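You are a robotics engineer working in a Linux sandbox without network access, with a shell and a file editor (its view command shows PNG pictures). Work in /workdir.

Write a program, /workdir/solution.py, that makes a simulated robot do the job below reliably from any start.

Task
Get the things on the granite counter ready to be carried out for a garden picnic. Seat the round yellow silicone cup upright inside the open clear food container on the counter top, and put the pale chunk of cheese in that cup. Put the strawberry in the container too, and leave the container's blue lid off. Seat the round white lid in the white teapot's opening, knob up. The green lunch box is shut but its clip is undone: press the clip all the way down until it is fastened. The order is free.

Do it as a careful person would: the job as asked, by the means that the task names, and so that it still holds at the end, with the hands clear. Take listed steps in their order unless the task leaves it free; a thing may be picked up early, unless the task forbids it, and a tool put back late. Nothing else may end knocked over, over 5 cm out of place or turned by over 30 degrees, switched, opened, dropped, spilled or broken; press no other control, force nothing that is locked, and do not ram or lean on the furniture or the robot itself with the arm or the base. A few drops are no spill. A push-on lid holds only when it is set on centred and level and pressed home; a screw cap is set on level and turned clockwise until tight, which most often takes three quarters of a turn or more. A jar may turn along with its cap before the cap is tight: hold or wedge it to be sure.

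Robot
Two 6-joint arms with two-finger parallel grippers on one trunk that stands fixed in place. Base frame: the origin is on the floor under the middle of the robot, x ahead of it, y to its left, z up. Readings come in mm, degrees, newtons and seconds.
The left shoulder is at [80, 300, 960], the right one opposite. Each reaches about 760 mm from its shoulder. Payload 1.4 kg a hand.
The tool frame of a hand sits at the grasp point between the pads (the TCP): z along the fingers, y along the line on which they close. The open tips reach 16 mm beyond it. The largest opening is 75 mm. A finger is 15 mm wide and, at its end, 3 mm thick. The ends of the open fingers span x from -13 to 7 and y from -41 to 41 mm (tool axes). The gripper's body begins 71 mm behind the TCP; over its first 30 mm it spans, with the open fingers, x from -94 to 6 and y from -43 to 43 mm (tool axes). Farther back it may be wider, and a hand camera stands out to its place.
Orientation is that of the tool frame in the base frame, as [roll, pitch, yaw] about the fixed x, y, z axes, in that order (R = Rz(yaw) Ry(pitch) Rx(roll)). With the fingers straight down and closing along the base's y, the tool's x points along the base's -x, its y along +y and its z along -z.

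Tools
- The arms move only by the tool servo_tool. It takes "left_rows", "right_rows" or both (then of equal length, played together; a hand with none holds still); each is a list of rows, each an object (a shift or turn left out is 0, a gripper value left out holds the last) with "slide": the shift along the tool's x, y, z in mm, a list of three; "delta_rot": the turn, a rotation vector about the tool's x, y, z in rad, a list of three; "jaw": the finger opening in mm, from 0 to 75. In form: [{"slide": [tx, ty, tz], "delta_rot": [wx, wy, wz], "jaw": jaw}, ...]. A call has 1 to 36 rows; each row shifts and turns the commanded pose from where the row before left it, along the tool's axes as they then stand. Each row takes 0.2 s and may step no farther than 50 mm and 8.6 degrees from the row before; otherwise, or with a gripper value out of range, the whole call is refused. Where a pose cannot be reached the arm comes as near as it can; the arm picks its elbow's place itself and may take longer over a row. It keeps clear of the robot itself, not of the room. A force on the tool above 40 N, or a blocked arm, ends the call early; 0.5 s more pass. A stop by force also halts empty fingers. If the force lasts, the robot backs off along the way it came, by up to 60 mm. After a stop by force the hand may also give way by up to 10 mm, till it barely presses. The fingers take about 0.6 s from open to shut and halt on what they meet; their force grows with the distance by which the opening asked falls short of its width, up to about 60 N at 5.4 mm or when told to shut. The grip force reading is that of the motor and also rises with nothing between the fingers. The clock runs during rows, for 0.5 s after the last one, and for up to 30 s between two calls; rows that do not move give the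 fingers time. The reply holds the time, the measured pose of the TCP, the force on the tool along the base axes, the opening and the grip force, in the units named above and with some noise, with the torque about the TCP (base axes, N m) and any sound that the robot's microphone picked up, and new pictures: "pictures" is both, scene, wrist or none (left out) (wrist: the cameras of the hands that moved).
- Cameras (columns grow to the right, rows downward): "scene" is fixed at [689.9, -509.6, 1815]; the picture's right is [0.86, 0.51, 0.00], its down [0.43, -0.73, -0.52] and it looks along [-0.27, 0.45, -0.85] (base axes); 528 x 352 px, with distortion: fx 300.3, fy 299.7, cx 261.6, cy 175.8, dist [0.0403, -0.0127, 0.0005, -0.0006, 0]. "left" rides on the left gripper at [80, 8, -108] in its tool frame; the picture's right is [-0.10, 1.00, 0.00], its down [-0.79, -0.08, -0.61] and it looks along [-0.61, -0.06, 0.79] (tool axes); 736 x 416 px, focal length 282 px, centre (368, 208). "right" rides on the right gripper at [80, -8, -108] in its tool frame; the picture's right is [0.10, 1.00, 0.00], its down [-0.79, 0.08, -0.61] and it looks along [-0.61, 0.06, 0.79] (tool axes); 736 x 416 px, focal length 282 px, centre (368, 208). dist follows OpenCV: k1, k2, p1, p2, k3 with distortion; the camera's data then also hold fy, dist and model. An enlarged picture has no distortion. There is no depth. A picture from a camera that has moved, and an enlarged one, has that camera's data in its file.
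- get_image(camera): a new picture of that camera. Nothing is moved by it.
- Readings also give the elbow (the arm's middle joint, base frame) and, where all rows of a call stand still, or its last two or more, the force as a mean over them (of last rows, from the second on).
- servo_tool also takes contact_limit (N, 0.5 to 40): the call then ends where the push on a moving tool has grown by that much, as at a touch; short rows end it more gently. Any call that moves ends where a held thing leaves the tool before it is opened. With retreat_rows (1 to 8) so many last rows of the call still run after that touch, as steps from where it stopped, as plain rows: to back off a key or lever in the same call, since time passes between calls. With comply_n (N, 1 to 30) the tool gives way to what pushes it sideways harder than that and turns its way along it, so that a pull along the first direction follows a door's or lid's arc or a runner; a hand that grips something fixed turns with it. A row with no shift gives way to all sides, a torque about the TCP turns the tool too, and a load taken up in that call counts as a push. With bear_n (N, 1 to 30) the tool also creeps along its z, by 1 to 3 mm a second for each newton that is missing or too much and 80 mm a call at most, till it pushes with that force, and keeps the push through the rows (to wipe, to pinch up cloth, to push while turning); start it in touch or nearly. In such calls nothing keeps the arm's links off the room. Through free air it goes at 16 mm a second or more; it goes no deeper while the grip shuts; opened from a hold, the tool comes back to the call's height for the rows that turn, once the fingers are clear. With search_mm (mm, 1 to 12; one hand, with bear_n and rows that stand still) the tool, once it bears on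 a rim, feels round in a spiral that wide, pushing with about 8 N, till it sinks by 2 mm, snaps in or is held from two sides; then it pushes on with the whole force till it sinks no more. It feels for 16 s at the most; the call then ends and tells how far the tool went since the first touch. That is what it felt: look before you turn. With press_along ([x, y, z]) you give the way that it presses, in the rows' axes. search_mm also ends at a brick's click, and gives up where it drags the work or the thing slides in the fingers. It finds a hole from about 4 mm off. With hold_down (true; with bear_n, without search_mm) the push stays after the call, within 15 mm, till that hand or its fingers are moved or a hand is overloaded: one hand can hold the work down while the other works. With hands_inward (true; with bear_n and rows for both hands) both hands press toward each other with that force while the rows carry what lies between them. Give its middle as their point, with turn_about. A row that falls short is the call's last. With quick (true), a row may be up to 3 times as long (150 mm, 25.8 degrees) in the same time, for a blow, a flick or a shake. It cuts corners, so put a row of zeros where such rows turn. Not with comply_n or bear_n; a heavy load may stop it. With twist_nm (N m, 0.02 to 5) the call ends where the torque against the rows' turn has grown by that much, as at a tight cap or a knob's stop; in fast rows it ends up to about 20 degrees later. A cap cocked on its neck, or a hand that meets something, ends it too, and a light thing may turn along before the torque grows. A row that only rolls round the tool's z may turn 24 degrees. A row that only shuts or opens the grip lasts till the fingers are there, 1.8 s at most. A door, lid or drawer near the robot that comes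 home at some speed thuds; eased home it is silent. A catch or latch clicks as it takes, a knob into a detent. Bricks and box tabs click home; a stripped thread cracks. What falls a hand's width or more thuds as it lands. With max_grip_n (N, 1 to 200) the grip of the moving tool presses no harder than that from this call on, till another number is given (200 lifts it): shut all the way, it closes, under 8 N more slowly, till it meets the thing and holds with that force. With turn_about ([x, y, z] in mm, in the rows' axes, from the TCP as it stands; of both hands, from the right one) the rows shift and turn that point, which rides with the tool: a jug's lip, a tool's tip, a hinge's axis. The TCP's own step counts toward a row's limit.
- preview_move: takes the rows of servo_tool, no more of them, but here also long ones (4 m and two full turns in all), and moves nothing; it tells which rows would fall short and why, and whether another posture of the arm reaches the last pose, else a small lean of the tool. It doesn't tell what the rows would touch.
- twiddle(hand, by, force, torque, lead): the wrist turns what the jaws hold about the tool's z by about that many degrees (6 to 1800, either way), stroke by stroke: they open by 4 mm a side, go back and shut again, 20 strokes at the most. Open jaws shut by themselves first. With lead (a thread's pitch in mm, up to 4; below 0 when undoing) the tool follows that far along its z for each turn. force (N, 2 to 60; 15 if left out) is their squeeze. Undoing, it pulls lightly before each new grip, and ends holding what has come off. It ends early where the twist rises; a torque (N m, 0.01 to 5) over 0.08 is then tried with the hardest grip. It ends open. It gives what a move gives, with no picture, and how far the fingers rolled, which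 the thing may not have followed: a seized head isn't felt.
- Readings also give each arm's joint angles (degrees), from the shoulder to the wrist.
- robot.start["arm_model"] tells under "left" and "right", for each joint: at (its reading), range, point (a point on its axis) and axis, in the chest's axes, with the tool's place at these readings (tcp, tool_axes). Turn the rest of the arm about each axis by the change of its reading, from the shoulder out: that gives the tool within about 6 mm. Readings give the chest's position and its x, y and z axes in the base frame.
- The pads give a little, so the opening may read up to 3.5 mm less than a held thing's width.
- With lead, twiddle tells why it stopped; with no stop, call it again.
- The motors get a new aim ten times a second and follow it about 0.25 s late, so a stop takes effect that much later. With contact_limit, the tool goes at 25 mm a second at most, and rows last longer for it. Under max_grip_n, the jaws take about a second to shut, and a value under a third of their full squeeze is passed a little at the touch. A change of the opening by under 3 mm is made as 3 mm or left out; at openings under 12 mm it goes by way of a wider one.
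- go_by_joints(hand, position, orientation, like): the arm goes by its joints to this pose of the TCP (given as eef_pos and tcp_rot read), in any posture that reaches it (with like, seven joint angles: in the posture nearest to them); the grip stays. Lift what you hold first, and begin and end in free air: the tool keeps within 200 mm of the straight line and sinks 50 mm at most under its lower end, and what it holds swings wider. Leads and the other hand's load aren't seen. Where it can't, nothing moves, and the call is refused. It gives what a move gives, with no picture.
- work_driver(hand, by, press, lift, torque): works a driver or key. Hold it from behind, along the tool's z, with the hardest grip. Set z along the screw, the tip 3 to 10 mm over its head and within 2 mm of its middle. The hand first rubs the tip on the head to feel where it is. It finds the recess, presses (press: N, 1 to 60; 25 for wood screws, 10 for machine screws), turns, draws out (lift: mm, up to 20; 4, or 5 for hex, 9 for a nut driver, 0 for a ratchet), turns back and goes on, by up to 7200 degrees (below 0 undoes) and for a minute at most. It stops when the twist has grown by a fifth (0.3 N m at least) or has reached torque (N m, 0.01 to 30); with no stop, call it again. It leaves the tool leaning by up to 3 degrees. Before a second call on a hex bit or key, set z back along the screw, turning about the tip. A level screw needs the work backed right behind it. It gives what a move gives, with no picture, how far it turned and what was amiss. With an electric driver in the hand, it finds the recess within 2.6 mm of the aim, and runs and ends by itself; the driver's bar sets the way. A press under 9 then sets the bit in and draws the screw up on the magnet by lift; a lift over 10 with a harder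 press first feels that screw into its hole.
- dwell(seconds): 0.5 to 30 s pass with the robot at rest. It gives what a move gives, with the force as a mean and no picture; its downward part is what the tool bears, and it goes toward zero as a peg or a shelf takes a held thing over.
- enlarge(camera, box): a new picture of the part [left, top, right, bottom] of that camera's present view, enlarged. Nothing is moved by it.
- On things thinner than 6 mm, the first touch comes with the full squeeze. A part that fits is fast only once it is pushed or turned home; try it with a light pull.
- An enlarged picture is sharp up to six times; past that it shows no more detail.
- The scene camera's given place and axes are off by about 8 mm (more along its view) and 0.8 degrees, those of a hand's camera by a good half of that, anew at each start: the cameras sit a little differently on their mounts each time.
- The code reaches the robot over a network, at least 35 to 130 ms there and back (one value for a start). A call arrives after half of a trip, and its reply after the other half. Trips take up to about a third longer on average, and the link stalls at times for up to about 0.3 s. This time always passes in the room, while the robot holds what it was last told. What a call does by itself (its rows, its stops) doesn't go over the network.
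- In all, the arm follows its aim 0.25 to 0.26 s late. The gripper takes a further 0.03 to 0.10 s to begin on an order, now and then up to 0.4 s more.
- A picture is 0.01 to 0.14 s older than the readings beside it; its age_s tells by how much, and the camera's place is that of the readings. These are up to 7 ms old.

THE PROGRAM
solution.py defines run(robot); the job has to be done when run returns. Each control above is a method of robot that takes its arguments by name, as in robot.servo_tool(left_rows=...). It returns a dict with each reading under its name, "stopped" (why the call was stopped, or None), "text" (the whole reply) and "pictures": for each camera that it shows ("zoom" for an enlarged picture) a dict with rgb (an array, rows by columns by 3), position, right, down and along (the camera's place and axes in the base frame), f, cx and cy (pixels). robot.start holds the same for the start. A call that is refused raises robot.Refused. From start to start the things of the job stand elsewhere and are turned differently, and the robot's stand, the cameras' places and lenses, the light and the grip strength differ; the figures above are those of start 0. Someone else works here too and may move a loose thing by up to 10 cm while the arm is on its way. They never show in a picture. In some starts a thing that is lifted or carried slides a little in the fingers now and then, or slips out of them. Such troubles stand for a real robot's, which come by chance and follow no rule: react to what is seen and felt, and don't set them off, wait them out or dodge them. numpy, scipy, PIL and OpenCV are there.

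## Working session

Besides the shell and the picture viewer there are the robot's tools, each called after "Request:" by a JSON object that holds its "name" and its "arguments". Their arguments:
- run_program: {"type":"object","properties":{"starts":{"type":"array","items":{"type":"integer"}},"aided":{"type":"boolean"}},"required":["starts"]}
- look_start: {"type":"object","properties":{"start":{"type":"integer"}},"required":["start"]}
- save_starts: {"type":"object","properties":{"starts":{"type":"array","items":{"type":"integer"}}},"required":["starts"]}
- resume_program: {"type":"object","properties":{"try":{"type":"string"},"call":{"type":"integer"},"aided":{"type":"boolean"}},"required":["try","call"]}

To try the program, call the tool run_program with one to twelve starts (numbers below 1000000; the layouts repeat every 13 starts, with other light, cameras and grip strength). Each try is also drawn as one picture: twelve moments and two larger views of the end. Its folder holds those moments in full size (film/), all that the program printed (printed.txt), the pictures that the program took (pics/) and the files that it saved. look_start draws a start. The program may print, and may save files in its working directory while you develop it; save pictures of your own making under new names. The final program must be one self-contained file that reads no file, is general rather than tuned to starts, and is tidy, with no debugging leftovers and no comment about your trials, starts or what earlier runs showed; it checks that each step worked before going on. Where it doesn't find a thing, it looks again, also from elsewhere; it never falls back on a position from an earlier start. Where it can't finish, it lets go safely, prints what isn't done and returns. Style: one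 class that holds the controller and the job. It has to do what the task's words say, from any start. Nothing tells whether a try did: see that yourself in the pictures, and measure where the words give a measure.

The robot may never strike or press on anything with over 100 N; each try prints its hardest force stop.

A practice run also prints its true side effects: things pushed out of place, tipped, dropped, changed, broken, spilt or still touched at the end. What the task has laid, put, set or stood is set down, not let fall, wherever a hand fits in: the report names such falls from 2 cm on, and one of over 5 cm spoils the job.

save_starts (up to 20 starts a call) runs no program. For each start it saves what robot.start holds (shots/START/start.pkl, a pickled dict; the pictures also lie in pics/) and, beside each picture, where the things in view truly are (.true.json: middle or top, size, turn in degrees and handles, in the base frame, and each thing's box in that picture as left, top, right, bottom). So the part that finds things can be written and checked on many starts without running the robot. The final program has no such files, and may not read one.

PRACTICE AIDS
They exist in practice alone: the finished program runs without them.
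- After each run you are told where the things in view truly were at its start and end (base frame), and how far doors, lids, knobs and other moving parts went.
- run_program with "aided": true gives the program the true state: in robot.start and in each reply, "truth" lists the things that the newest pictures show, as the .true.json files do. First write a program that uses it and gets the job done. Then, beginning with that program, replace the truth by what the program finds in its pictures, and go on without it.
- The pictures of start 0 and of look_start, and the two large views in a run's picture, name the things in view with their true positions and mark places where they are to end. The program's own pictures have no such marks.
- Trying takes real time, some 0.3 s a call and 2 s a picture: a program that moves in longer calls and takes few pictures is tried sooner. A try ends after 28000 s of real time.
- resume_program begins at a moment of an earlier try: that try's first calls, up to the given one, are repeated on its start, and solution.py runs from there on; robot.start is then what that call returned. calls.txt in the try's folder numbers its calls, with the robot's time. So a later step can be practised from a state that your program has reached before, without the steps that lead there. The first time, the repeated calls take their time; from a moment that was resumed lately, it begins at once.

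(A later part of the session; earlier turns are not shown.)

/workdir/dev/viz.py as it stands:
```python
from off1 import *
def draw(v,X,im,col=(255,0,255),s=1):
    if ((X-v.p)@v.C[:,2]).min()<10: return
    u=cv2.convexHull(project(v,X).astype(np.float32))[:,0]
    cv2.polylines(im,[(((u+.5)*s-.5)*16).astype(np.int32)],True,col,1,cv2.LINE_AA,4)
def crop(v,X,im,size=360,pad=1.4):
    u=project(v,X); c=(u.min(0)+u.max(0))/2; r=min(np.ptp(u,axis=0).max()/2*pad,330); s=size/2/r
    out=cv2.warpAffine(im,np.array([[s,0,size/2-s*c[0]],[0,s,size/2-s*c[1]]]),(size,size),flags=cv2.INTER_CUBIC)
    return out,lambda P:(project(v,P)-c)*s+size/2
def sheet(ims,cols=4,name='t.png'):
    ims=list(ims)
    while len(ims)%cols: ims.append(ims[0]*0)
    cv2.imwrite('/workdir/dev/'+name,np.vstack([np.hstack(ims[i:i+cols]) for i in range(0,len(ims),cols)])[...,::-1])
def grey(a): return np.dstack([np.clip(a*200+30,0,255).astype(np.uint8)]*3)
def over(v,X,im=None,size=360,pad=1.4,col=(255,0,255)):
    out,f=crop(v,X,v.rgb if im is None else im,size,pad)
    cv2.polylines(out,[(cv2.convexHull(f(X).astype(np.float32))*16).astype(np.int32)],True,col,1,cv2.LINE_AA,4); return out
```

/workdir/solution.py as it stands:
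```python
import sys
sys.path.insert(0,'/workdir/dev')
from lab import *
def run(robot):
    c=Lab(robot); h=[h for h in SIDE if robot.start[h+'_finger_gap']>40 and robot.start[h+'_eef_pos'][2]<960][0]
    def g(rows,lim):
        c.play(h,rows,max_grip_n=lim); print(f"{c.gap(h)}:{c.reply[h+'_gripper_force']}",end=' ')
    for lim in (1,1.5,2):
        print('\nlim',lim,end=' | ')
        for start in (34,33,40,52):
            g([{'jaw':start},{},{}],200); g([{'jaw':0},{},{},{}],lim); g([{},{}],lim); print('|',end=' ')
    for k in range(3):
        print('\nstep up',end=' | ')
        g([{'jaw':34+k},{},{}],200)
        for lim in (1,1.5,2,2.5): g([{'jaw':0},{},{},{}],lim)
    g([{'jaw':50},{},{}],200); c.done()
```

```bash
cd /workdir; sed -n 1200,1490p dev/core.py; cat dev/full_wrapper.py; cat dev/lab.py; cat dev/make.py
```

```text
            self.check_hold(view)
            if view and anchor:
                seen, support = self.find([view], anchor, base)
                self.debug('host', anchor, seen, support, base, view)
                if support > .4 and (norm(seen[:2] - base[:2]) > 4 or not view.sure):
                    goal[:3], moved, base = goal[:3] + seen[:3] - base[:3], abs(seen - base), seen
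                    if view.sure:
                        self.note(anchor, seen, [view])
                    if norm(moved[:2]) > 15 or moved[5] > 6:
                        return False
                elif height and support < .4 and self.filled(view, anchor, base) < .3:
                    raise Trouble(f'the {anchor} is not where it was')
            if height:
                self.reach(hand, *stance(height), 4)
            if height or held.name != 'lid':
                self.reach(hand, *stance(lower), within, 10)
            else:
                self.reach(hand, *stance(10), within, 10)
                self.ease_in(hand, 10)
        self.debug('down', held.name, self.held_at(), 0, goal)
        self.release(self.at[host][2] + how.rest - TOP if host else 0)
        return True

    def ease_in(self, hand, depth):
        """Lower the lid, and circle it under the soft arm's light push so that its plug drops into the opening."""
        p, R = self.reading(hand)
        axes = turn(2, self.posture(hand)[0])
        angle = np.arange(0, 961, 20)
        size = np.interp(angle, (0, 240, 780, 960), (0, 1, 1, 0))
        circling = np.c_[4.5 * size * np.cos(np.radians(angle)), 8.5 * size * np.sin(np.radians(angle)), 0 * size - depth - 20]
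        way = np.vstack([np.linspace([0, 0, 0], circling[0], 9), circling, circling[-1] + 12 * UP])
        self.follow(hand, p + way @ axes.T, [R] * len(way))

    def release(self, height):
        """Open the fingers and draw them off the thing, which then rests at this height."""
        held, hand, at = self.held, self.held.hand, self.held_at()
        p, R = self.pose(hand)
        self.held = None
        self.note(held.name, standing(*at[[0, 1, 5]], height))
        self.play(hand, [{'jaw': min(self.gap(hand) + HANDLING[held.name].narrow, 75)}, {}, {}, {}])
        p = p + 22 * R @ held.out
        self.line(hand, *self.raised(hand, p, R, 0), step=8)
        self.line(hand, *self.raised(hand, p, R, 35, 10))

    def slide_container(self, goals, cost):
        """Pinch the container's wall and lead it, barely off the counter, to the best of these goals."""
        plan = self.plan('container', goals, cost, sliding=True)
        print('slide', plan)  #dev
        if plan.risk > 25:
            raise Trouble('there is no room to move the container')
        self.grip('container', plan)
        R = axes_of(plan.goal) @ self.held.axes.T
        self.reach(plan.hand, plan.goal[:3] - R @ self.held.place, R, 2.5, 7)
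        self.release(0)
        self.locate('container')

    def recover(self):
        """After trouble: set down what is still in the fingers, and get the hands up."""
        for _ in range(2):
            try:
                if self.held and self.held.name == 'container':
                    self.release(0)
                elif self.held and self.feels_held():
                    spots = self.free_spots(self.held.name, count=6000)
                    self.put(spots, norm(spots[:, :2] - self.held_at()[:2]) / 100)
                elif self.held:
                    self.at[self.held.name], self.held = standing(*self.held_at()[[0, 1, 5]]), None
                for hand in SIDE:
                    p, R = self.pose(hand)
                    if p[2] < TOP + 80:
                        self.line(hand, *self.raised(hand, p, R, TOP + 90 - p[2]), step=12)
                return
            except (Trouble, self.robot.Refused):
                pass
        if self.held:
            self.release(0)

    # ------------------------------------------------------------ the loose things

    def arrived(self, name):
        """Look whether a thing is as the job wants it."""
        how = HANDLING[name]
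        if name == 'lid':
            return self.lid_seated()
        for views in self.views_of(self.at[how.host][:3] + 25 * UP, 190, 62):
            at, support = self.refine(views, 'container', self.at['container'])
            self.debug('check', 'container', at, support)
            if support > .5:
                self.note('container', at)
            if name == 'cheese':
                at = np.r_[self.at['cup'][:3] + how.rest * UP, 0, 0, self.at[name][5]]
                self.debug('check', name, at, 0, None, views[-1])
                if self.filled(views[-1], name, at) > .45:
                    self.note(name, at)
                    return True
                continue
            at, support = self.find(views, name, standing(*self.at[name][[0, 1, 5]], how.rest))
            self.debug('check', name, at, support, None, views[-1])
            if name == 'cup' and at is not None:
                free, better = self.refine(views, name, at, rise=8, tilt=8)
                self.debug('check free', name, free, better)
                if norm(free[3:5]) > 10 and better > support + .1:
                    at, support = free, better
            if support > .6 - .08 * len(views) or name == 'berry' and support > .2 and self.filled(views[-1], name, at) > .6:
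                self.note(name, at)
                if not self.within(name, 'container'):
                    at[2] = TOP
                    return False
                return not at[3:5].any() and (name != 'berry' or self.crowding(at[None]) < 20)
        return False

    def lid_seated(self):
        """Look from two or three sides whether the lid lies level and deep in the teapot's opening."""
        pot = self.at['teapot']
        seat = np.r_[pot[:3] + HANDLING['lid'].rest * UP, 0, 0, 0]
        for views in self.views_of(seat[:3] + 10 * UP, 200, 20):
            seen, support = self.refine(views[-1:], 'teapot', pot, rise=5)
            self.debug('check', 'teapot', seen, support)
            if support > .35:
                views[-1].p = views[-1].p + pot[:3] - seen[:3]
            if len(views) > 1:
                at, support = self.refine(views, 'lid', seat, (6, 4), rise=3, tilt=5)
                self.debug('check', 'lid', at, support, seat, views[-1])
                if support > .3 and abs(at[2] - seat[2]) < 3.5 and norm(at[3:5]) < 1 + .9 * len(views):
                    self.note('lid', seat)
                    return True
        if support > .3 and at[2] > seat[2] - 4:
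            self.note('lid', at)
        return False

    def draw_container_near(self):
        """Where the container stands too far off to reach into, slide it nearer."""
        at = self.at['container'].copy()

        def span(poses):
            return np.min([norm(poses[..., :2] - shoulder[:2]) for shoulder in SHOULDER.values()], 0)

        if span(at) > 640:
            spots = self.free_spots('container', (at[5] - 25, at[5] + 25), 600)
            self.home = at if self.home is None else self.home
            self.slide_container(spots, ((span(spots) - 500).clip(0) / 40) ** 2 + norm(spots[:, :2] - at[:2]) / 60)

    def return_container(self):
        """Slide the container back, if it was drawn near."""
        if self.home is None:
            return
        if 'container' in self.doubted:
            self.locate('container')

        def astray():
            off = (self.at['container'] - self.home)[[0, 1, 5]]
            return norm(off[:2]) > 35 or abs((off[2] + 90) % 180 - 90) > 20

        if astray():
            u = self.chance.uniform(-1, 1, (100, 6)) * [15, 15, 0, 0, 0, 10]
            self.home[5] += 180 * round((self.at['container'][5] - self.home[5]) / 180)
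            self.slide_container(self.home + u + [0, 0, 2, 0, 0, 0], norm(u) / 20)
        if astray():
            raise Trouble('the container did not follow')

    def bring(self, name):
        """One go at getting a thing to where the job wants it."""
        host = HANDLING[name].host
        if host in self.doubted or host not in self.at:
            self.locate(host)
        if name in self.doubted and name in self.at and norm(self.at[name][:2] - self.at[host][:2]) < 110 and self.arrived(name):
            return
        if name in self.doubted or name not in self.at:
            self.locate(name)
        if host == 'container' or self.within(host, 'container'):
            self.draw_container_near()
        goals = self.goals(name, 600)
        plan = self.plan(name, *goals)
        print(name, plan)  #dev
        if plan.risk > 5:
            risk, spot = self.relay(name, *goals)
            print('relay', risk, spot)  #dev
            if risk + 2 < plan.risk:
                self.take(name, self.plan(name, self.turnings(name, spot), 0))
                self.put(self.turnings(name, spot), 0)
                plan = self.plan(name, *goals)
                print(name, plan)  #dev
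        if plan.risk > 30:
            raise Trouble(f'the {name} cannot be reached')
        self.take(name, plan)
        if not any(self.put(*self.goals(name, 6000), host) for _ in range(3)):
            raise Trouble(f'the {host} keeps moving')
        if not self.arrived(name):
            raise Trouble(f'the {name} did not stay where it was put')

    # ---------------------------------------------------------------- the clip

    def clip_way(self, R):
        """The tool's places that lead the lower finger from over the open clip into the corner of its thumb tab."""
        x, y, _, _, _, yaw = self.at['box']
        angles, lifts = np.array([[0, 0, 0, 12, 24, 36, 48, 60, 72, 80, 83], [62, 30, 14, 14, 14, 14, 15, 15, 15, 13, 11]])
        tips = np.einsum('nij,nj->ni', turn(1, -angles), np.c_[np.full(11, -22.5), np.zeros(11), lifts]) + [-71.6, 0, 54]
        finger = np.array([3, -np.sign(R[2, 1]) * 37.7, 15.5])
        return tips @ turn(2, yaw % 180 - 90).T + [x, y, TOP] - R @ finger, finger

    def clip_stance(self):
        """The hand and its axes for the clip: one finger presses the tab, the other keeps the box from tipping."""
        choices = []
        for hand in SIDE:
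            for side in (1, -1):
                R = aimed(self.at['box'][5] % 180 - 90, 38, 90 * side) @ turn(1, -14.5)
                way = self.clip_way(R)[0]
                axes = np.tile(R, (len(way), 1, 1))
                room = np.minimum(*self.clearance(hand, way, axes, 73, ('box',))).min()
                q, slack = self.slack(hand, way, axes)
                choices.append((min(slack.min(), 20) + min(room, 20) - abs(q[0, 5] - self.posture(hand)[5]) / 50, hand, R))
        return max(choices, key=lambda choice: choice[0])[1:]

    def fasten_clip(self):
        """One go at the clip: lead its tab down, then press harder and harder till it clicks."""
        if 'box' in self.doubted or 'box' not in self.at:
            self.locate('box')
        hand, R = self.clip_stance()
        self.go(hand, *self.raised(hand, self.clip_way(R)[0][1], R, 25, 10), 73)
        at, support = self.find([self.look(hand)], 'box', self.at['box'])
        self.debug('clip', 'box', at, support)
        if support < .4 or norm(at[:2] - self.at['box'][:2]) > 15:
            raise Trouble('the box is not where it was')
        self.note('box', at)
        way, finger = self.clip_way(R)
        self.line(hand, way[1], R)
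        self.follow(hand, *self.order_for(hand, way[2:-2], np.tile(R, (len(way) - 4, 1, 1))))
        for p in way[-2:]:
            self.line(hand, p, R)
        for force in (27, 32, 38):
            if not self.clicks and norm(self.pose(hand)[0] - way[-1]) < 14:
                self.press(hand, finger, turn(2, at[5] % 180 - 90) @ [.33, 0, -1], force)
                print('   press', force, self.pose(hand)[0] - way[-1], self.clicks)  #dev
        self.line(hand, way[-1] + [-8, 0, 40], R)
        if not self.clicks:
            raise Trouble('it did not click')

    def press(self, hand, point, direction, force):
        """Push with a force at a point of the tool for a moment, by asking the soft joints to go beyond it and back."""
        q = self.posture(hand)
        p, R = links(hand, q + np.vstack([np.zeros(6), np.eye(6) * .1]))[4:]
        spots = p + R @ point
        strain = np.degrees((spots[1:] - spots[0]) @ direction / np.radians(100) / STIFFNESS)
        forces = np.r_[np.linspace(0, 23, 7), 23, force, force, force, np.linspace(23, 0, 7)]
        with suppress(Trouble):
            self.play(hand, self.rows(*links(hand, q + np.outer(forces, strain))[4:]), quick=True)

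    # ----------------------------------------------------------------- the job

    def insist(self, things, step, goes):
        """Try a step till it works; gives what was wrong the last time if it never does."""
        for _ in range(goes):
            try:
                return step()
            except (Trouble, self.robot.Refused) as trouble:
                reason = str(trouble)
            print('TROUBLE', reason)  #dev
            self.recover()
            self.doubted.update(things)
        return reason

    def do_job(self):
        try:
            self.survey()
        except (Trouble, self.robot.Refused) as trouble:
            print(f'Nothing is done: {trouble}.')
            return
        self.mark('surveyed'); print({k: a[[0, 1, 5]] for k, a in self.at.items()})
        undone = {}
        for name in ('lid', 'berry', 'cup', 'cheese'):
            host = HANDLING[name].host
            undone[f'the {name} is not in the {host}'] = self.insist((name, host), lambda: self.bring(name), 6)
            self.mark(name)
        undone['the container is not back in its place'] = self.insist(('container',), self.return_container, 3)
        self.clicks = 0
        undone['the clip is not fastened'] = self.insist(('box',), self.fasten_clip, 4)
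        for hand in SIDE:
            undone[f'the {hand} hand is not clear'] = self.insist((), lambda: self.park(hand), 2)
        for what, why in undone.items():
            if why:
                print(f'Not done: {what} ({why}).')


def run(robot):
    Picnic(robot).do_job()
import sys
sys.path.insert(0,'/workdir/dev')
from lab import *
def run(robot):
    c=Lab(robot); t=time.process_time()
    try: c.do_job()
    except BaseException:
        import traceback; traceback.print_exc(file=sys.stdout); raise
    finally: c.done(); print('END calls',c.robot.n,'cpu',int(time.process_time()-t))
import pickle,time
from core import *
np.set_printoptions(suppress=True,precision=1,linewidth=190)
class Rec:
    def __init__(s,robot): s.robot=robot; s.start=robot.start; s.Refused=robot.Refused; s.n=0; s.log=[]
    def __getattr__(s,name):
        def f(**kw):
            s.n+=1; r=getattr(s.robot,name)(**kw); s.log.append((s.n,name,kw,{k:v for k,v in r.items() if k!='pictures'})); return r
        return f
class Lab(Picnic):
    def __init__(s,robot,state=None):
        super().__init__(Rec(robot)); s.views=[]
        if state:
            d=pickle.load(open(state,"rb")); s.robot.n=d.pop('n'); s.__dict__.update(d)
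            s.at={k:(standing(*a) if len(a)==3 else a) for k,a in s.at.items()}; s.__dict__.pop('load',0); s.__dict__.pop('base',0)
    def mark(s,name):
        d={k:v for k,v in s.__dict__.items() if k not in('robot','views','reply')}; d['n']=s.robot.n
        pickle.dump(d,open(name+'.pkl','wb')); print('mark',name,'call',s.robot.n)
    def look(s,hand):
        p0,R0=s.pose(hand); v=super().look(hand); p,R=s.pose(hand); s.keepview(v)
        print(f' [{s.robot.n}] look',hand,v.sure and len(v.granite),'moved',p-p0,'at',p,'tilt',int(np.degrees(np.arccos(-R[2,2]))))
        return v
    def keepview(s,v):
        d=dict(v.__dict__); [d.pop(k,None) for k in('cues','shows','grey','plain')]
        d.update(n=s.robot.n,poses={h:s.pose(h) for h in SIDE},gaps={h:s.gap(h) for h in SIDE},at={k:a.copy() for k,a in s.at.items()},white=s.white.get(v.hand))
        s.views.append(d)
    def zoom(s,v,X,rad):
        u=project(v,np.array(X,float)); H,W=v.rgb.shape[:2]; r=v.K[0,0]*rad/((X-v.p)@v.C[:,2])
        box=[int(max(0,u[0]-r*W/H)),int(max(0,u[1]-r)),int(min(W,u[0]+r*W/H)),int(min(H,u[1]+r))]
        try: P=s.robot.enlarge(camera=v.hand,box=box)['pictures']['zoom']
        except Exception as e: print('zoom',box,e); return
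        pr,Rr=s.reading(v.hand); pt,Rt=s.pose(v.hand)
        z=SimpleNamespace(hand=v.hand,rgb=P['rgb'],p=v.p,C=v.C,K=np.array([[P['f'],0,P['cx']-.5],[0,P['f'],P['cy']-.5],[0,0,1]]),zoom=True,raw={k:P[k] for k in P if k!='rgb'})
        s.keepview(z); return z
    def tell(s,hand,tag='',want=None):
        r=s.reply; p,R=s.pose(hand)
        print(f' [{s.robot.n}] {tag} p',p,'' if want is None else f'err {p-want[0]} {unspin(R@want[1].T)}','F',np.array(r[hand+'_force']),'gap',r[hand+'_finger_gap'],r[hand+'_gripper_force'],r['stopped'] or '',[l for l in r['text'].split('\n') if any(w in l for w in('ound','click','thud','reach'))] or '')
    def truth(s,*names):
        for a in s.robot.log[-1][3].get('truth',[]):
            if a['name'] in names: print('   truth',a['name'],a['centre'],a.get('yaw',''),a.get('tilt',''),a.get('now',''))
    def say(s,hand,tag,start):
        r=s.robot.get_image(camera=hand) if 'truth' in s.robot.start else {}
        print('  ',tag,s.pose(hand)[0]-start,np.array(s.reply[hand+'_force']),s.gap(hand),s.reply[hand+'_gripper_force'],s.clicks,[(a['now'] if 'now' in a else (a['centre'][0],a['tilt'])) for a in r.get('truth',[]) if a['name'] in('lunch box clip','lunch box')])
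    def debug(s,tag,name,at=None,support=None,was=None,view=None):
        if was is None: was=s.at.get(name)
        if tag=='down' and 'truth' in s.robot.start: s.keepview(s.view_of(s.held.hand,s.snap(s.held.hand)))
        T=[a for a in s.robot.log[-1][3].get('truth',[]) if a['name']==NAME[name]]
        r=s.reply; mid=None if at is None else placed(np.array([0,0,THINGS[name].hull[:,2].max()/2 if name!='lid' else 20]),at)[0]
        print(f'   {tag} {name}',*(() if at is None else (mid,at[3:],'d',(at-was)[:3] if was is not None else '',f'sup {support or 0:.2f}')),*(() if view is None or at is None else (f'fill {s.filled(view,name,at):.2f}',)),*(('gap',s.gap(s.held.hand),r[s.held.hand+'_gripper_force']) if s.held else ()),*(('TRUE',np.array(T[0]['centre']),T[0]['yaw'],T[0]['tilt']) if T else ()))
    def play(s,hand,rows,**kw):
        try: ok=super().play(hand,rows,**kw)
        except Trouble: print(f' [{s.robot.n}] !!',s.reply['stopped'],np.array(s.reply[hand+'_force'])); raise
        ex=[l[:140] for l in s.reply['text'].split('\n') if not any(l.startswith(w) for w in ('t:','left','right','chest','stops so','taken'))]
        if ex or not ok: print(f' [{s.robot.n}] !!',s.reply['stopped'],ex,np.array(s.reply[hand+'_force']))
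        return ok
    def survey(s):
        if not s.at: super().survey()
    def done(s): pickle.dump((s.views,s.robot.log),open('log.pkl','wb'))
def gaze(cam,target,roll=0,hand='left'):
    d=np.array(target,float)-cam; az=np.degrees(np.arctan2(d[1],d[0])); t=np.degrees(np.arctan2(norm(d[:2]),-d[2]))
    R=aimed(az,t)@turn(2,roll)@turn(1,38-12); return np.array(cam)-R@[80,8*SIDE[hand],-108],R
NAME={'box':'lunch box','cup':'muffin cup','berry':'strawberry','cheese':'parmesan chunk','teapot':'teapot','lid':'teapot lid','container':'food container'}
"""core.py -> solution.py without the development lines"""
L=[l for l in open('/workdir/dev/core.py') if not (l.rstrip().endswith('#dev') or l.lstrip().startswith(('self.debug(','self.mark(')))]
s=''.join(L); compile(s,'s','exec'); assert 'debug' not in s and '#dev' not in s
open('/workdir/solution.py','w').write(s); print(len(L),'lines; longest',max(map(len,L)))
```

```bash
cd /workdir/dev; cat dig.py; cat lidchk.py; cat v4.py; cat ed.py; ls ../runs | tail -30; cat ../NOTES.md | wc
```

```text
import sys,re
for run in sys.argv[1:]:
    print('==',run); n=''; feel=[]
    for l in open(f'/workdir/runs/{run}/printed.txt'):
        l=l.rstrip(); m=re.match(r' \[(\d+)\] look (\w)\w+ (\w+).*tilt (\d+)',l)
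        if m: n=f'[{m[1]}{m[2]} t{m[4]}{"" if m[3]!="False" else " UNSURE"}]'; continue
        if l.startswith('   feel'): feel.append(l.split()[-1]); continue
        l=re.sub(r'np\.\w+\(([^)]*)\)',r'\1',l); l=re.sub(r'(\.\d)\d{3,}',r'\1',l); l=re.sub(r'\s+',' ',l).replace('[ ','[').replace('namespace','').replace('array','')
        w=l.split()
        if not w or w[0] in('hold','mark','clip') or l.startswith("{'box"): continue
        s=re.search(r'sup ([\d.]+)',l); d=re.search(r' d \[([^\]]*)\]',l); sup=float(s[1]) if s else 1; dd=max(abs(float(x)) for x in d[1].split()) if d else 0
        if w[0] in('take','in','host','locate') and sup>.45 and dd<3.5: continue
        if w[:2]==['check','container'] and dd<3 and sup>.5 or w[:2]==['check','free'] and sup>.6: continue
        if w[0]=='shut': l+=' feel '+' '.join(feel); feel=[]
        print(n if w[0] in('take','in','host','locate','check','down') else ' ',l[:175])
from viz import *
def loadview(run,n):
    V,L=pickle.load(open(f'/workdir/runs/{run}/log.pkl','rb'))
    v=SimpleNamespace(**[d for d in V if d['n']==int(n)][0])
    c=Picnic(SimpleNamespace(start={})); c.white={v.hand:v.white}; c.at=v.at; c.edge=360; c.add_cues(v)
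    return c,v
if __name__=='__main__':
  ims=[]
  for a in sys.argv[1:]:
    c,v=loadview(*a.split(':'))
    pot,s=c.refine([v],'teapot',c.at['teapot'],rise=5)
    seat=np.r_[pot[:3]+109*UP,0,0,0]
    loose=np.diag([.5,.5,5,0,0,0])[2:3]
    x,sup,sh=c.fit([v],lambda x:placed(THINGS['lid'].hull,seat+x@loose),1,'cool',(8,4))
    h=np.degrees(np.arctan2(*(v.p-pot[:3])[1::-1]))
    A=np.radians(h+np.arange(-60,61,3)); Z=np.arange(-2,24,.5)
    P=seat[:3]+np.stack(np.broadcast_arrays(42*np.cos(A)[:,None],42*np.sin(A)[:,None],Z),-1)
    g=sample(v.cues['dark']*.6,project(v,P)); slit=ndimage.white_tophat(g,(1,14)).max(1)
    print(a,'pot',(pot-c.at['teapot'])[:3],round(s,2),'lid',x@loose[:,:3],round(sup,2),'slit',np.percentile(slit*100,[25,50,80]).round(0).tolist())
    ims.append(over(v,placed(THINGS['lid'].hull,seat),size=400))
  sheet(ims,4)
from viz import *
# whole views with the believed things drawn in: RUN:n ...
ims=[]; C={}
for a in sys.argv[1:]:
    run,ns=a.split(':')
    if run not in C: C[run]=pickle.load(open(f'/workdir/runs/{run}/log.pkl','rb'))[0]
    for n in ns.split(','):
        v=SimpleNamespace(**[d for d in C[run] if d['n']==int(n)][0]); im=v.rgb.copy()
        for k,at in v.at.items():
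            draw(v,placed(THINGS[k].hull,at),im)
            if k=='teapot':
                X=placed(THINGS[k].extras[:,:3],at)
                for u,d in zip(project(v,X),(X-v.p)@v.C[:,2]):
                    if d>10: cv2.circle(im,tuple(u.astype(int).tolist()),3,(0,255,0),-1)
        cv2.putText(im,run[:3]+run[9:]+':'+n,(4,22),0,.7,(255,0,0),2); ims.append(cv2.resize(im,None,fx=.7,fy=.7,interpolation=cv2.INTER_AREA))
sheet(ims,3)
class Ed:
    def __init__(s,f='/workdir/dev/core.py'): s.f=f; s.s=open(f).read()
    def rep(s,a,b,n=1):
        assert s.s.count(a)==n,(a,s.s.count(a)); s.s=s.s.replace(a,b)
    def span(s,a,b,new):
        assert s.s.count(a)==1,(a,s.s.count(a))
        i=s.s.index(a); j=s.s.index(b,i+1) if b else len(s.s); s.s=s.s[:i]+new+s.s[j:]
    def save(s): compile(s.s,s.f,'exec'); open(s.f,'w').write(s.s)
021_start12
021_start20
021_start3
022_start12
023_start20
024_start12
025_start12
026_start12
027_start0
028_start0
028_start9
029_start9
030_start9
031_start9
032_start0
033_start9
034_start1
034_start9
035_start1
036_start1
037_start1
037_start5
038_start1
038_start5
039_start1
040_start12
040_start2
040_start3
040_start5
041_start2
     33     943    5912
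```

```bash
cd /workdir/dev; grep -v "^ \[.*look" ../runs/040_start3/printed.txt | cut -c1-220 | sed -n 1,90p
```

```text
mark surveyed call 32
{'box': array([682.5, 360. ,  90. ]), 'cup': array([528.9, 245.1,   0. ]), 'berry': array([463.5, 134.5,   0. ]), 'cheese': array([515.9,  48.9, 149.1]), 'teapot': array([ 676.7, -247. ,  303. ]), 'lid': array([ 411.4, -
lid namespace(risk=np.float64(1.2534103061270718), hand='right', pinch=np.int64(22), yaw=np.float64(0.0), goal=array([ 676.7, -247. , 1024.5,    0. ,   -0. ,    5.6]))
   take lid [ 418.4 -223.9  944.5] [0. 0. 0.] d [ 7.   2.6 10.5] sup 0.67 fill 0.96 TRUE [ 419. -221.  934.] -2.0 0
   take lid [ 421.7 -222.7  944. ] [0. 0. 0.] d [ 3.3  1.2 -0.5] sup 0.78 fill 0.85 TRUE [ 419. -221.  934.] -2.0 0
   take lid [ 424.4 -222.2  943.1] [0. 0. 0.] d [ 2.7  0.5 -0.9] sup 0.63 fill 0.68 TRUE [ 419. -221.  934.] -2.0 0
   shut lid gap 19.0 29.3 TRUE [ 419. -221.  934.] -2.0 0
   hold [ 0.7  0.2 -1.6  0.   0.9  0.1  0. ]
   in hand lid [ 423.8 -221.8  975.9] [ 0.   0.7 -0.2] d [-2.2  0.3  0.3] sup 0.80 fill 0.85 gap 19.0 29.0 TRUE [ 420. -220.  965.] -2.0 0
   put risk 0.4251585909659526 [  0.    0.  110.5]
   hold [ 0.2  0.  -0.5 -0.  -0.1  0.   0. ]
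   in hand lid [ 636.4 -249.9 1118. ] [ 0.5 -0.4  5.3] d [-0.5 -0.   0.1] sup 0.67 fill 0.40 gap 19.0 28.9 TRUE [ 635. -247. 1098.] 3.0 2
   host teapot [ 685.8 -240.   995.3] [0. 0. 0.] d [ 9.1  7.  22.4] sup 0.81 fill 0.56 gap 19.0 28.9 TRUE [ 679. -236.  973.] -53.0 0
   put risk 0.4454044927124722 [  0.    0.  110.5]
   hold [ 0.2  0.1 -0.3 -0.1  0.3  0.   0. ]
   in hand lid [ 625.6 -255.8 1102. ] [-0.8  3.6  5.2] d [-0.6  0.1  0. ] sup 0.65 fill 0.39 gap 19.0 29.4 TRUE [ 630. -248. 1100.] 4.0 3
   host teapot [ 679.3 -245.2  972.9] [  0.   0. 303.] d [2.7 1.8 0. ] sup 0.63 fill 0.64 gap 19.0 29.4 TRUE [ 679. -236.  973.] -53.0 0
TROUBLE the hand did not get to its place
   put risk 2.4404612056041284 None
   hold [-0.9 -0.3 -0.5  0.4 -0.7 -0.3  0. ]
   in hand lid [ 489.7 -242.7 1005.2] [-1.3  6.8  5.4] d [ 0.7 -0.5  1. ] sup 0.68 fill 0.62 gap 19.0 29.2 TRUE [ 488. -240.  995.] 3.0 7
   hold [-0.1  0.1  0.4  0.1 -0.   0.   0. ]
   in hand lid [ 503.5 -240.8  950.5] [ 0.3 -1.1  5.3] d [ 0.4  0.1 -0.1] sup 0.65 fill 0.41 gap 19.0 29.2 TRUE [ 497. -236.  941.] 4.0 1
   down lid [ 519.2 -237.7  941.9] [ 0.7 -4.6  5.3] d [17.5  3.2  6. ] sup 0.00 gap 19.0 29.3 TRUE [ 511. -234.  935.] 3.0 1
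   locate teapot [ 676.9 -246.1  972.9] [  0.   0. 303.] d [0.3 0.9 0. ] sup 0.61 TRUE [ 679. -236.  973.] -53.0 0
   locate lid [ 503.2 -239.7  934. ] [0.  0.  5.3] d [-17.6  -2.3   0. ] sup 0.92 TRUE [ 510. -233.  934.] 3.0 0
lid namespace(risk=np.float64(1.52631069273461), hand='right', pinch=np.int64(22), yaw=np.float64(10.0), goal=array([ 676.9, -246.1, 1024.5,   -0. ,    0. ,    5.2]))
   take lid [ 504.2 -239.5  934. ] [ 0.  0. 10.] d [1.  0.2 0. ] sup 0.84 fill 0.91 TRUE [ 510. -233.  934.] 3.0 0
   take lid [ 503.4 -239.8  934. ] [ 0.  0. 10.] d [-0.9 -0.3  0. ] sup 0.71 fill 0.70 TRUE [ 510. -233.  934.] 3.0 0
   take lid [ 503.7 -240.   934. ] [ 0.  0. 10.] d [ 0.4 -0.2  0. ] sup 0.51 fill 0.29 TRUE [ 510. -233.  934.] 3.0 0
   shut lid gap 18.8 29.7 TRUE [ 510. -233.  934.] 3.0 0
   hold [ 0.1 -0.  -0.1  0.1  0.2 -0.1  0. ]
   in hand lid [ 501.6 -239.5  962.6] [-0.4  1.1 10. ] d [-0.2 -0.2 -0. ] sup 0.62 fill 0.65 gap 18.8 29.6 TRUE [ 508. -233.  962.] 3.0 1
   put risk 0.8848048909376921 [  0.    0.  110.5]
   hold [-1.   0.2  1.  -0.1  0.2  0.1  0. ]
   in hand lid [ 628.  -245.9 1114.4] [0.4 0.4 6. ] d [1.2 0.4 0.2] sup 0.78 fill 0.45 gap 18.8 30.2 TRUE [ 632. -239. 1113.] -1.0 0
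   host teapot [ 776.7 -213.5  972.9] [0. 0. 0.] d [99.7 32.5  0. ] sup 0.02 fill 0.30 gap 18.8 30.2 TRUE [ 679. -236.  973.] -53.0 0
   hold [ 0.7 -0.2 -0.1 -0.   2.6 -0.   0. ]
   in hand lid [ 675.9 -246.5 1050.2] [-0.3  3.4  5.1] d [-2.2 -0.4 -0.5] sup 0.59 fill 0.38 gap 18.8 29.9 TRUE [ 680. -239. 1050.] -2.0 0
   host teapot [ 673.5 -247.7  972.9] [  0.   0. 303.] d [-3.4 -1.7  0. ] sup 0.50 fill 0.95 gap 18.8 29.9 TRUE [ 679. -236.  973.] -53.0 0
   down lid [ 672.3 -247.2 1049. ] [-0.2 -1.1  4.6] d [-4.3 -1.3  4.5] sup 0.00 gap 18.8 29.7 TRUE [ 677. -239. 1049.] -3.0 2
   check teapot [ 679.7 -246.2  978. ] [  0.   0. 303.] d [ 2.8 -0.1  5.1] sup 0.55 TRUE [ 679. -236.  973.] -53.0 0
   check teapot [ 676.  -245.4  975.4] [  0.   0. 303.] d [-0.9  0.6  2.5] sup 0.65 TRUE [ 679. -236.  973.] -53.0 0
   check lid [ 673.4 -247.3 1042.9] [3.4 2.3 0. ] d [-4.4 -0.1 -0.1] sup 0.36 fill 0.93 TRUE [ 680. -239. 1044.] -3.0 5
   check teapot [ 676.8 -248.7  975.2] [  0.   0. 303.] d [-0.1 -2.7  2.3] sup 0.58 TRUE [ 679. -236.  973.] -53.0 0
   check lid [ 675.8 -245.5 1043. ] [-1.  3.  0.] d [-2.1  0.2 -0. ] sup 0.33 fill 0.69 TRUE [ 680. -239. 1044.] -3.0 5
mark lid call 114
berry namespace(risk=np.float64(6.183644437644636), hand='left', pinch=np.int64(16), yaw=np.float64(340.0), goal=array([668.4, 149.5, 931.4,   7.6,  -6.8, -24.4]))
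relay 6.237565030687444 [459.9 120.9 916.    0.    0.  147.2]
   take berry [463.1 134.7 925.6] [  0.   0. 340.] d [-0.4  0.1  0. ] sup 0.56 fill 0.68 TRUE [467. 134. 928.] 0.0 23
   take berry [462.8 134.9 925.6] [  0.   0. 340.] d [-0.4  0.2  0. ] sup 0.52 fill 0.81 TRUE [467. 134. 928.] 0.0 23
   take berry [462.2 135.3 925.6] [  0.   0. 340.] d [-0.6  0.4  0. ] sup 0.45 fill 0.86 TRUE [467. 134. 928.] 0.0 23
   shut berry gap 26.4 2.0 TRUE [467. 135. 928.] 0.0 23
   hold [-2.3  0.  -1.7  0.   0.   0.   0. ]
   in hand berry [463.  135.9 955.8] [  0.2   0.5 -20.1] d [ 0.6 -0.2  2.8] sup 0.54 fill 0.89 gap 26.4 1.6 TRUE [467. 135. 958.] 0.0 22
   put risk 9.136898218722436 [21.8 -8.2 17.8]
   hold [-0.  0. -0.  0.  0.  0.  0.]
   in hand berry [ 656.9  145.1 1009.6] [  5.3 -14.2 -48.6] d [-0. -0.  0.] sup 0.54 fill 0.89 gap 26.4 2.2 TRUE [ 657.  145. 1012.] -34.0 38
   host container [660.  122.6 942.8] [  0.    0.  113.6] d [-0.1  0.3  0. ] sup 0.73 fill 0.91 gap 26.4 2.2 TRUE [662. 124. 943.] 115.0 0
TROUBLE the hand did not get to its place
   put risk 1.6052287647792352 None
   hold [-0.1  0.  -0.1  0.   0.   0.   0. ]
   in hand berry [510.6 142.1 978.4] [ -0.7  -2.9 -33.8] d [ 0.  -0.   0.2] sup 0.55 fill 0.89 gap 26.4 1.3 TRUE [514. 142. 980.] -13.0 25
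   hold [0. 0. 0. 0. 0. 0. 0.]
   in hand berry [505.6 139.8 939.5] [ -0.3  -0.1 -33.5] d [0. 0. 0.] sup 0.36 fill 0.88 gap 26.4 1.3 TRUE [509. 139. 942.] -13.0 23
   down berry [505.8 140.1 928.6] [ -0.2   0.1 -33.5] d [-0.  -0.3  1. ] sup 0.00 gap 26.4 1.9 TRUE [509. 139. 931.] -13.0 23
   locate container [655.2 129.  942.8] [  0.    0.  121.7] d [-4.9  6.7  0. ] sup 0.68 TRUE [657. 131. 943.] 123.0 0
   locate berry [506.7 139.3 925.6] [  0.    0.  -33.5] d [ 0.9 -0.8  0. ] sup 0.59 TRUE [509. 139. 928.] -13.0 23
berry namespace(risk=np.float64(9.551846010818902), hand='left', pinch=np.int64(14), yaw=np.float64(340.0), goal=array([656.4, 156.1, 921.1,   9.9,  -9.4, -40.2]))
relay 7.333611798978097 [389.9  72.8 916.    0.    0.  144.4]
   take berry [506.4 139.5 925.6] [  0.   0. 160.] d [-0.3  0.2  0. ] sup 0.57 fill 0.48 TRUE [509. 139. 928.] -13.0 23
   take berry [506.3 139.4 925.6] [  0.   0. 160.] d [-0.1 -0.   0. ] sup 0.50 fill 0.63 TRUE [509. 139. 928.] -13.0 23
   take berry [506.4 139.4 925.6] [  0.   0. 160.] d [ 0.  -0.1  0. ] sup 0.40 fill 0.70 TRUE [509. 139. 928.] -13.0 23
   shut berry gap 22.2 5.5 TRUE [509. 140. 928.] -12.0 23
   hold [0.2 0.  0.2 0.  0.  0.  0. ]
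   in hand berry [507.1 140.1 960.5] [ -0.3  -0.6 160.1] d [-0.1  0.  -0.3] sup 0.50 fill 0.68 gap 22.2 5.5 TRUE [509. 140. 963.] -12.0 23
   put risk 0.005210087662529947 None
   hold [0.1 0.  0.1 0.  0.  0.  0. ]
   in hand berry [390.4  74.8 961.9] [  0.5   0.  140.3] d [-0.1  0.  -0.1] sup 0.51 fill 0.68 gap 22.2 5.6 TRUE [394.  75. 964.] -32.0 22
   hold [-0.  0. -0.  0.  0.  0.  0.]
   in hand berry [389.2  73.6 941.5] [ -0.1  -0.  139.9] d [0. 0. 0.] sup 0.38 fill 0.68 gap 22.2 5.2 TRUE [393.  74. 944.] -32.0 22
   down berry [389.   73.1 926. ] [ -0.4  -0.6 139.9] d [-0.7  0.2 -1.6] sup 0.00 gap 22.2 4.8 TRUE [393.  74. 929.] -32.0 23
berry namespace(risk=np.float64(6.9955304974264525), hand='left', pinch=np.int64(23), yaw=np.float64(160.0), goal=array([688.3, 110.9, 930.4,  -0.4,   2.9, 162.2]))
   take berry [388.2  72.4 925.6] [  0.   0. 160.] d [-1.  -0.6  0. ] sup 0.40 fill 0.54 TRUE [393.  74. 928.] -32.0 23
   take berry [392.2  71.5 925.6] [  0.   0. 160.] d [ 4. -1.  0.] sup 0.38 fill 0.80 TRUE [393.  74. 928.] -32.0 23
   take berry [400.8  69.3 926.3] [  0.   0. 160.] d [12.6 -3.2  0.8] sup 0.40 fill 0.92 TRUE [393.  74. 928.] -32.0 23
TROUBLE the berry is not where it was
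   locate container [655.4 129.1 942.8] [  0.    0.  122.8] d [0.3 0.2 0. ] sup 0.72 TRUE [657. 131. 943.] 123.0 0
   locate berry [388.8  73.7 925.6] [  0.    0.  139.9] d [-0.4  0.7  0. ] sup 0.56 TRUE [393.  74. 928.] -32.0 23
berry namespace(risk=np.float64(6.82259202569815), hand='left', pinch=np.int64(17), yaw=np.float64(140.0), goal=array([687.8, 111.2, 927.4,  -9.1,  -9.3, 158.6]))
```

```bash
cd /workdir/dev; cat showlog.py; cat viz.py; sed -n 1,32p ../runs/040_start3/printed.txt | cut -c1-150
```

```text
import pickle,sys,numpy as np
sys.path.insert(0,'/workdir/dev')
np.set_printoptions(suppress=True,precision=1,linewidth=220)
V,L=pickle.load(open(f'/workdir/runs/{sys.argv[1]}/log.pkl','rb')); a,b=int(sys.argv[2]),int(sys.argv[3])
for n,name,kw,r in L:
    if not a<=n<=b: continue
    ex=[l[:110] for l in r['text'].split('\n') if not any(l.startswith(w) for w in ('t:','left','right','chest','stops so','taken'))]
    h='left' if 'left_rows' in kw else 'right' if 'right_rows' in kw else None
    if h: print(n,h[0],len(kw[h+'_rows']),np.array(r[h+'_eef_pos']),np.delete(r[h+'_joint angles'],2),'F',np.array(r[h+'_force']),r[h+'_finger_gap'],r[h+'_gripper_force'],*ex)
    else: print(n,name,kw.get('camera',''),*ex)
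from off1 import *
def draw(v,X,im,col=(255,0,255),s=1):
    if ((X-v.p)@v.C[:,2]).min()<10: return
    u=cv2.convexHull(project(v,X).astype(np.float32))[:,0]
    cv2.polylines(im,[(((u+.5)*s-.5)*16).astype(np.int32)],True,col,1,cv2.LINE_AA,4)
def crop(v,X,im,size=360,pad=1.4):
    u=project(v,X); c=(u.min(0)+u.max(0))/2; r=min(np.ptp(u,axis=0).max()/2*pad,330); s=size/2/r
    out=cv2.warpAffine(im,np.array([[s,0,size/2-s*c[0]],[0,s,size/2-s*c[1]]]),(size,size),flags=cv2.INTER_CUBIC)
    return out,lambda P:(project(v,P)-c)*s+size/2
def sheet(ims,cols=4,name='t.png'):
    ims=list(ims)
    while len(ims)%cols: ims.append(ims[0]*0)
    cv2.imwrite('/workdir/dev/'+name,np.vstack([np.hstack(ims[i:i+cols]) for i in range(0,len(ims),cols)])[...,::-1])
def grey(a): return np.dstack([np.clip(a*200+30,0,255).astype(np.uint8)]*3)
def over(v,X,im=None,size=360,pad=1.4,col=(255,0,255)):
    out,f=crop(v,X,v.rgb if im is None else im,size,pad)
    cv2.polylines(out,[(cv2.convexHull(f(X).astype(np.float32))*16).astype(np.int32)],True,col,1,cv2.LINE_AA,4); return out
mark surveyed call 32
{'box': array([682.5, 360. ,  90. ]), 'cup': array([528.9, 245.1,   0. ]), 'berry': array([463.5, 134.5,   0. ]), 'cheese': array([515.9,  48.9, 149.1
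lid namespace(risk=np.float64(1.2534103061270718), hand='right', pinch=np.int64(22), yaw=np.float64(0.0), goal=array([ 676.7, -247. , 1024.5,    0. , 
 [34] look right False moved [0. 0. 0.] at [ 395.4 -225.6 1034.9] tilt 47
   take lid [ 418.4 -223.9  944.5] [0. 0. 0.] d [ 7.   2.6 10.5] sup 0.67 fill 0.96 TRUE [ 419. -221.  934.] -2.0 0
 [37] look right False moved [0. 0. 0.] at [ 410.9 -223.7  992.5] tilt 55
   take lid [ 421.7 -222.7  944. ] [0. 0. 0.] d [ 3.3  1.2 -0.5] sup 0.78 fill 0.85 TRUE [ 419. -221.  934.] -2.0 0
 [40] look right False moved [0. 0. 0.] at [ 415.2 -223.   966.3] tilt 54
   take lid [ 424.4 -222.2  943.1] [0. 0. 0.] d [ 2.7  0.5 -0.9] sup 0.63 fill 0.68 TRUE [ 419. -221.  934.] -2.0 0
   shut lid gap 19.0 29.3 TRUE [ 419. -221.  934.] -2.0 0
 [45] look right False moved [0. 0. 0.] at [ 418.4 -221.9  997.3] tilt 55
   hold [ 0.7  0.2 -1.6  0.   0.9  0.1  0. ]
   in hand lid [ 423.8 -221.8  975.9] [ 0.   0.7 -0.2] d [-2.2  0.3  0.3] sup 0.80 fill 0.85 gap 19.0 29.0 TRUE [ 420. -220.  965.] -2.0 0
   put risk 0.4251585909659526 [  0.    0.  110.5]
 [47] look right False moved [0. 0. 0.] at [ 631.2 -250.7 1139.2] tilt 56
   hold [ 0.2  0.  -0.5 -0.  -0.1  0.   0. ]
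   in hand lid [ 636.4 -249.9 1118. ] [ 0.5 -0.4  5.3] d [-0.5 -0.   0.1] sup 0.67 fill 0.40 gap 19.0 28.9 TRUE [ 635. -247. 1098.] 3.0 2
   host teapot [ 685.8 -240.   995.3] [0. 0. 0.] d [ 9.1  7.  22.4] sup 0.81 fill 0.56 gap 19.0 28.9 TRUE [ 679. -236.  973.] -53.0 0
   put risk 0.4454044927124722 [  0.    0.  110.5]
 [49] look right 191 moved [-2.3 -4.   5.1] at [ 622.2 -256.2 1123.5] tilt 52
   hold [ 0.2  0.1 -0.3 -0.1  0.3  0.   0. ]
   in hand lid [ 625.6 -255.8 1102. ] [-0.8  3.6  5.2] d [-0.6  0.1  0. ] sup 0.65 fill 0.39 gap 19.0 29.4 TRUE [ 630. -248. 1100.] 4.0 3
   host teapot [ 679.3 -245.2  972.9] [  0.   0. 303.] d [2.7 1.8 0. ] sup 0.63 fill 0.64 gap 19.0 29.4 TRUE [ 679. -236.  973.] -53.0 0
TROUBLE the hand did not get to its place
   put risk 2.4404612056041284 None
 [64] look right False moved [0. 0. 0.] at [ 487.3 -242.8 1025.9] tilt 48
   hold [-0.9 -0.3 -0.5  0.4 -0.7 -0.3  0. ]
   in hand lid [ 489.7 -242.7 1005.2] [-1.3  6.8  5.4] d [ 0.7 -0.5  1. ] sup 0.68 fill 0.62 gap 19.0 29.2 TRUE [ 488. -240.  995.] 3.0 7
 [69] look right False moved [0. 0. 0.] at [ 497.9 -241.5  970.8] tilt 56
   hold [-0.1  0.1  0.4  0.1 -0.   0.   0. ]
   in hand lid [ 503.5 -240.8  950.5] [ 0.3 -1.1  5.3] d [ 0.4  0.1 -0.1] sup 0.65 fill 0.41 gap 19.0 29.2 TRUE [ 497. -236.  941.] 4.0 1
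   down lid [ 519.2 -237.7  941.9] [ 0.7 -4.6  5.3] d [17.5  3.2  6. ] sup 0.00 gap 19.0 29.3 TRUE [ 511. -234.  935.] 3.0 1
```

```bash
cd /workdir/dev; python3 v4.py 040_start3:34,40,47,49,64,69; python3 showlog.py 040_start3 46 63
```

```text
46 r 12 [ 633.3 -248.1 1166.9] [ 4.8 34.3 36.7 45.8 89.2  2. ] F [-12.1  -1.7  -9.7] 19.0 28.9
47 get_image right
48 r 1 [ 628.1 -249.2 1144.3] [ 4.7 35.5 36.7 49.2 89.   1.3] F [5.6 1.4 4. ] 19.0 29.4
49 get_image right
50 r 3 [ 664.9 -243.  1121.1] [ 5.  36.8 44.8 34.7 88.8  1.4] F [-4.3 -0.1 -2. ] 19.0 28.4
51 r 1 [ 676.1 -239.4 1103.5] [ 5.1 39.7 43.5 33.7 88.4  1.4] F [-13.2  -1.4  -6.1] 19.0 28.4
52 r 1 [ 676.  -240.2 1118.6] [ 5.  40.4 39.4 36.1 88.4  1.5] F [-4.7  0.  -3.8] 19.0 28.9
53 r 2 [ 675.7 -240.3 1105.3] [ 5.  41.2 39.7 36.9 88.4  1.5] F [-2.   0.2 -0.3] 19.0 28.8
54 r 1 [ 678.  -239.7 1088.3] [ 5.  41.7 41.9 35.6 88.5  2. ] F [12.5  1.3  5.2] 19.0 28.9
55 r 1 [ 673.7 -239.6 1107.3] [ 5.1 41.1 39.3 37.6 88.5  2. ] F [-6.8 -1.9 -4.6] 19.0 29.2
56 r 1 [ 676.2 -240.  1088.1] [ 5.  41.  43.3 34.9 88.4  2. ] F [11.6  1.5  5.4] 19.0 29.0
57 r 1 [ 673.  -240.9 1110.3] [ 4.9 40.8 39.4 37.5 88.4  2. ] F [-12.5  -0.6  -7.1] 19.0 28.9
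58 r 2 [ 677.9 -240.  1088.1] [ 5.  41.3 42.9 34.8 88.4  2. ] F [10.5  1.2  5.6] 19.0 28.4
59 r 2 [ 674.1 -240.  1109. ] [ 5.  40.9 39.5 37.2 88.4  2. ] F [4.2 0.4 1.8] 19.0 28.7
60 r 2 [ 676.9 -239.5 1087.6] [ 5.  40.7 44.2 34.  88.4  2. ] F [10.2  0.4  4.1] 19.0 28.6
61 r 2 [ 672.9 -239.9 1110.1] [ 5.  40.1 40.9 36.4 88.4  2. ] F [-7.3 -0.4 -4. ] 19.0 28.7
62 r 2 [ 678.8 -240.  1086.9] [ 5.  40.7 44.5 33.1 88.4  2. ] F [10.7  0.8  5. ] 19.0 28.7
63 r 12 [ 485.7 -236.1 1034.7] [  8.7  -2.3 109.   19.1  91.6   4. ] F [ 0.4 -1.5  1.7] 19.0 29.2
```

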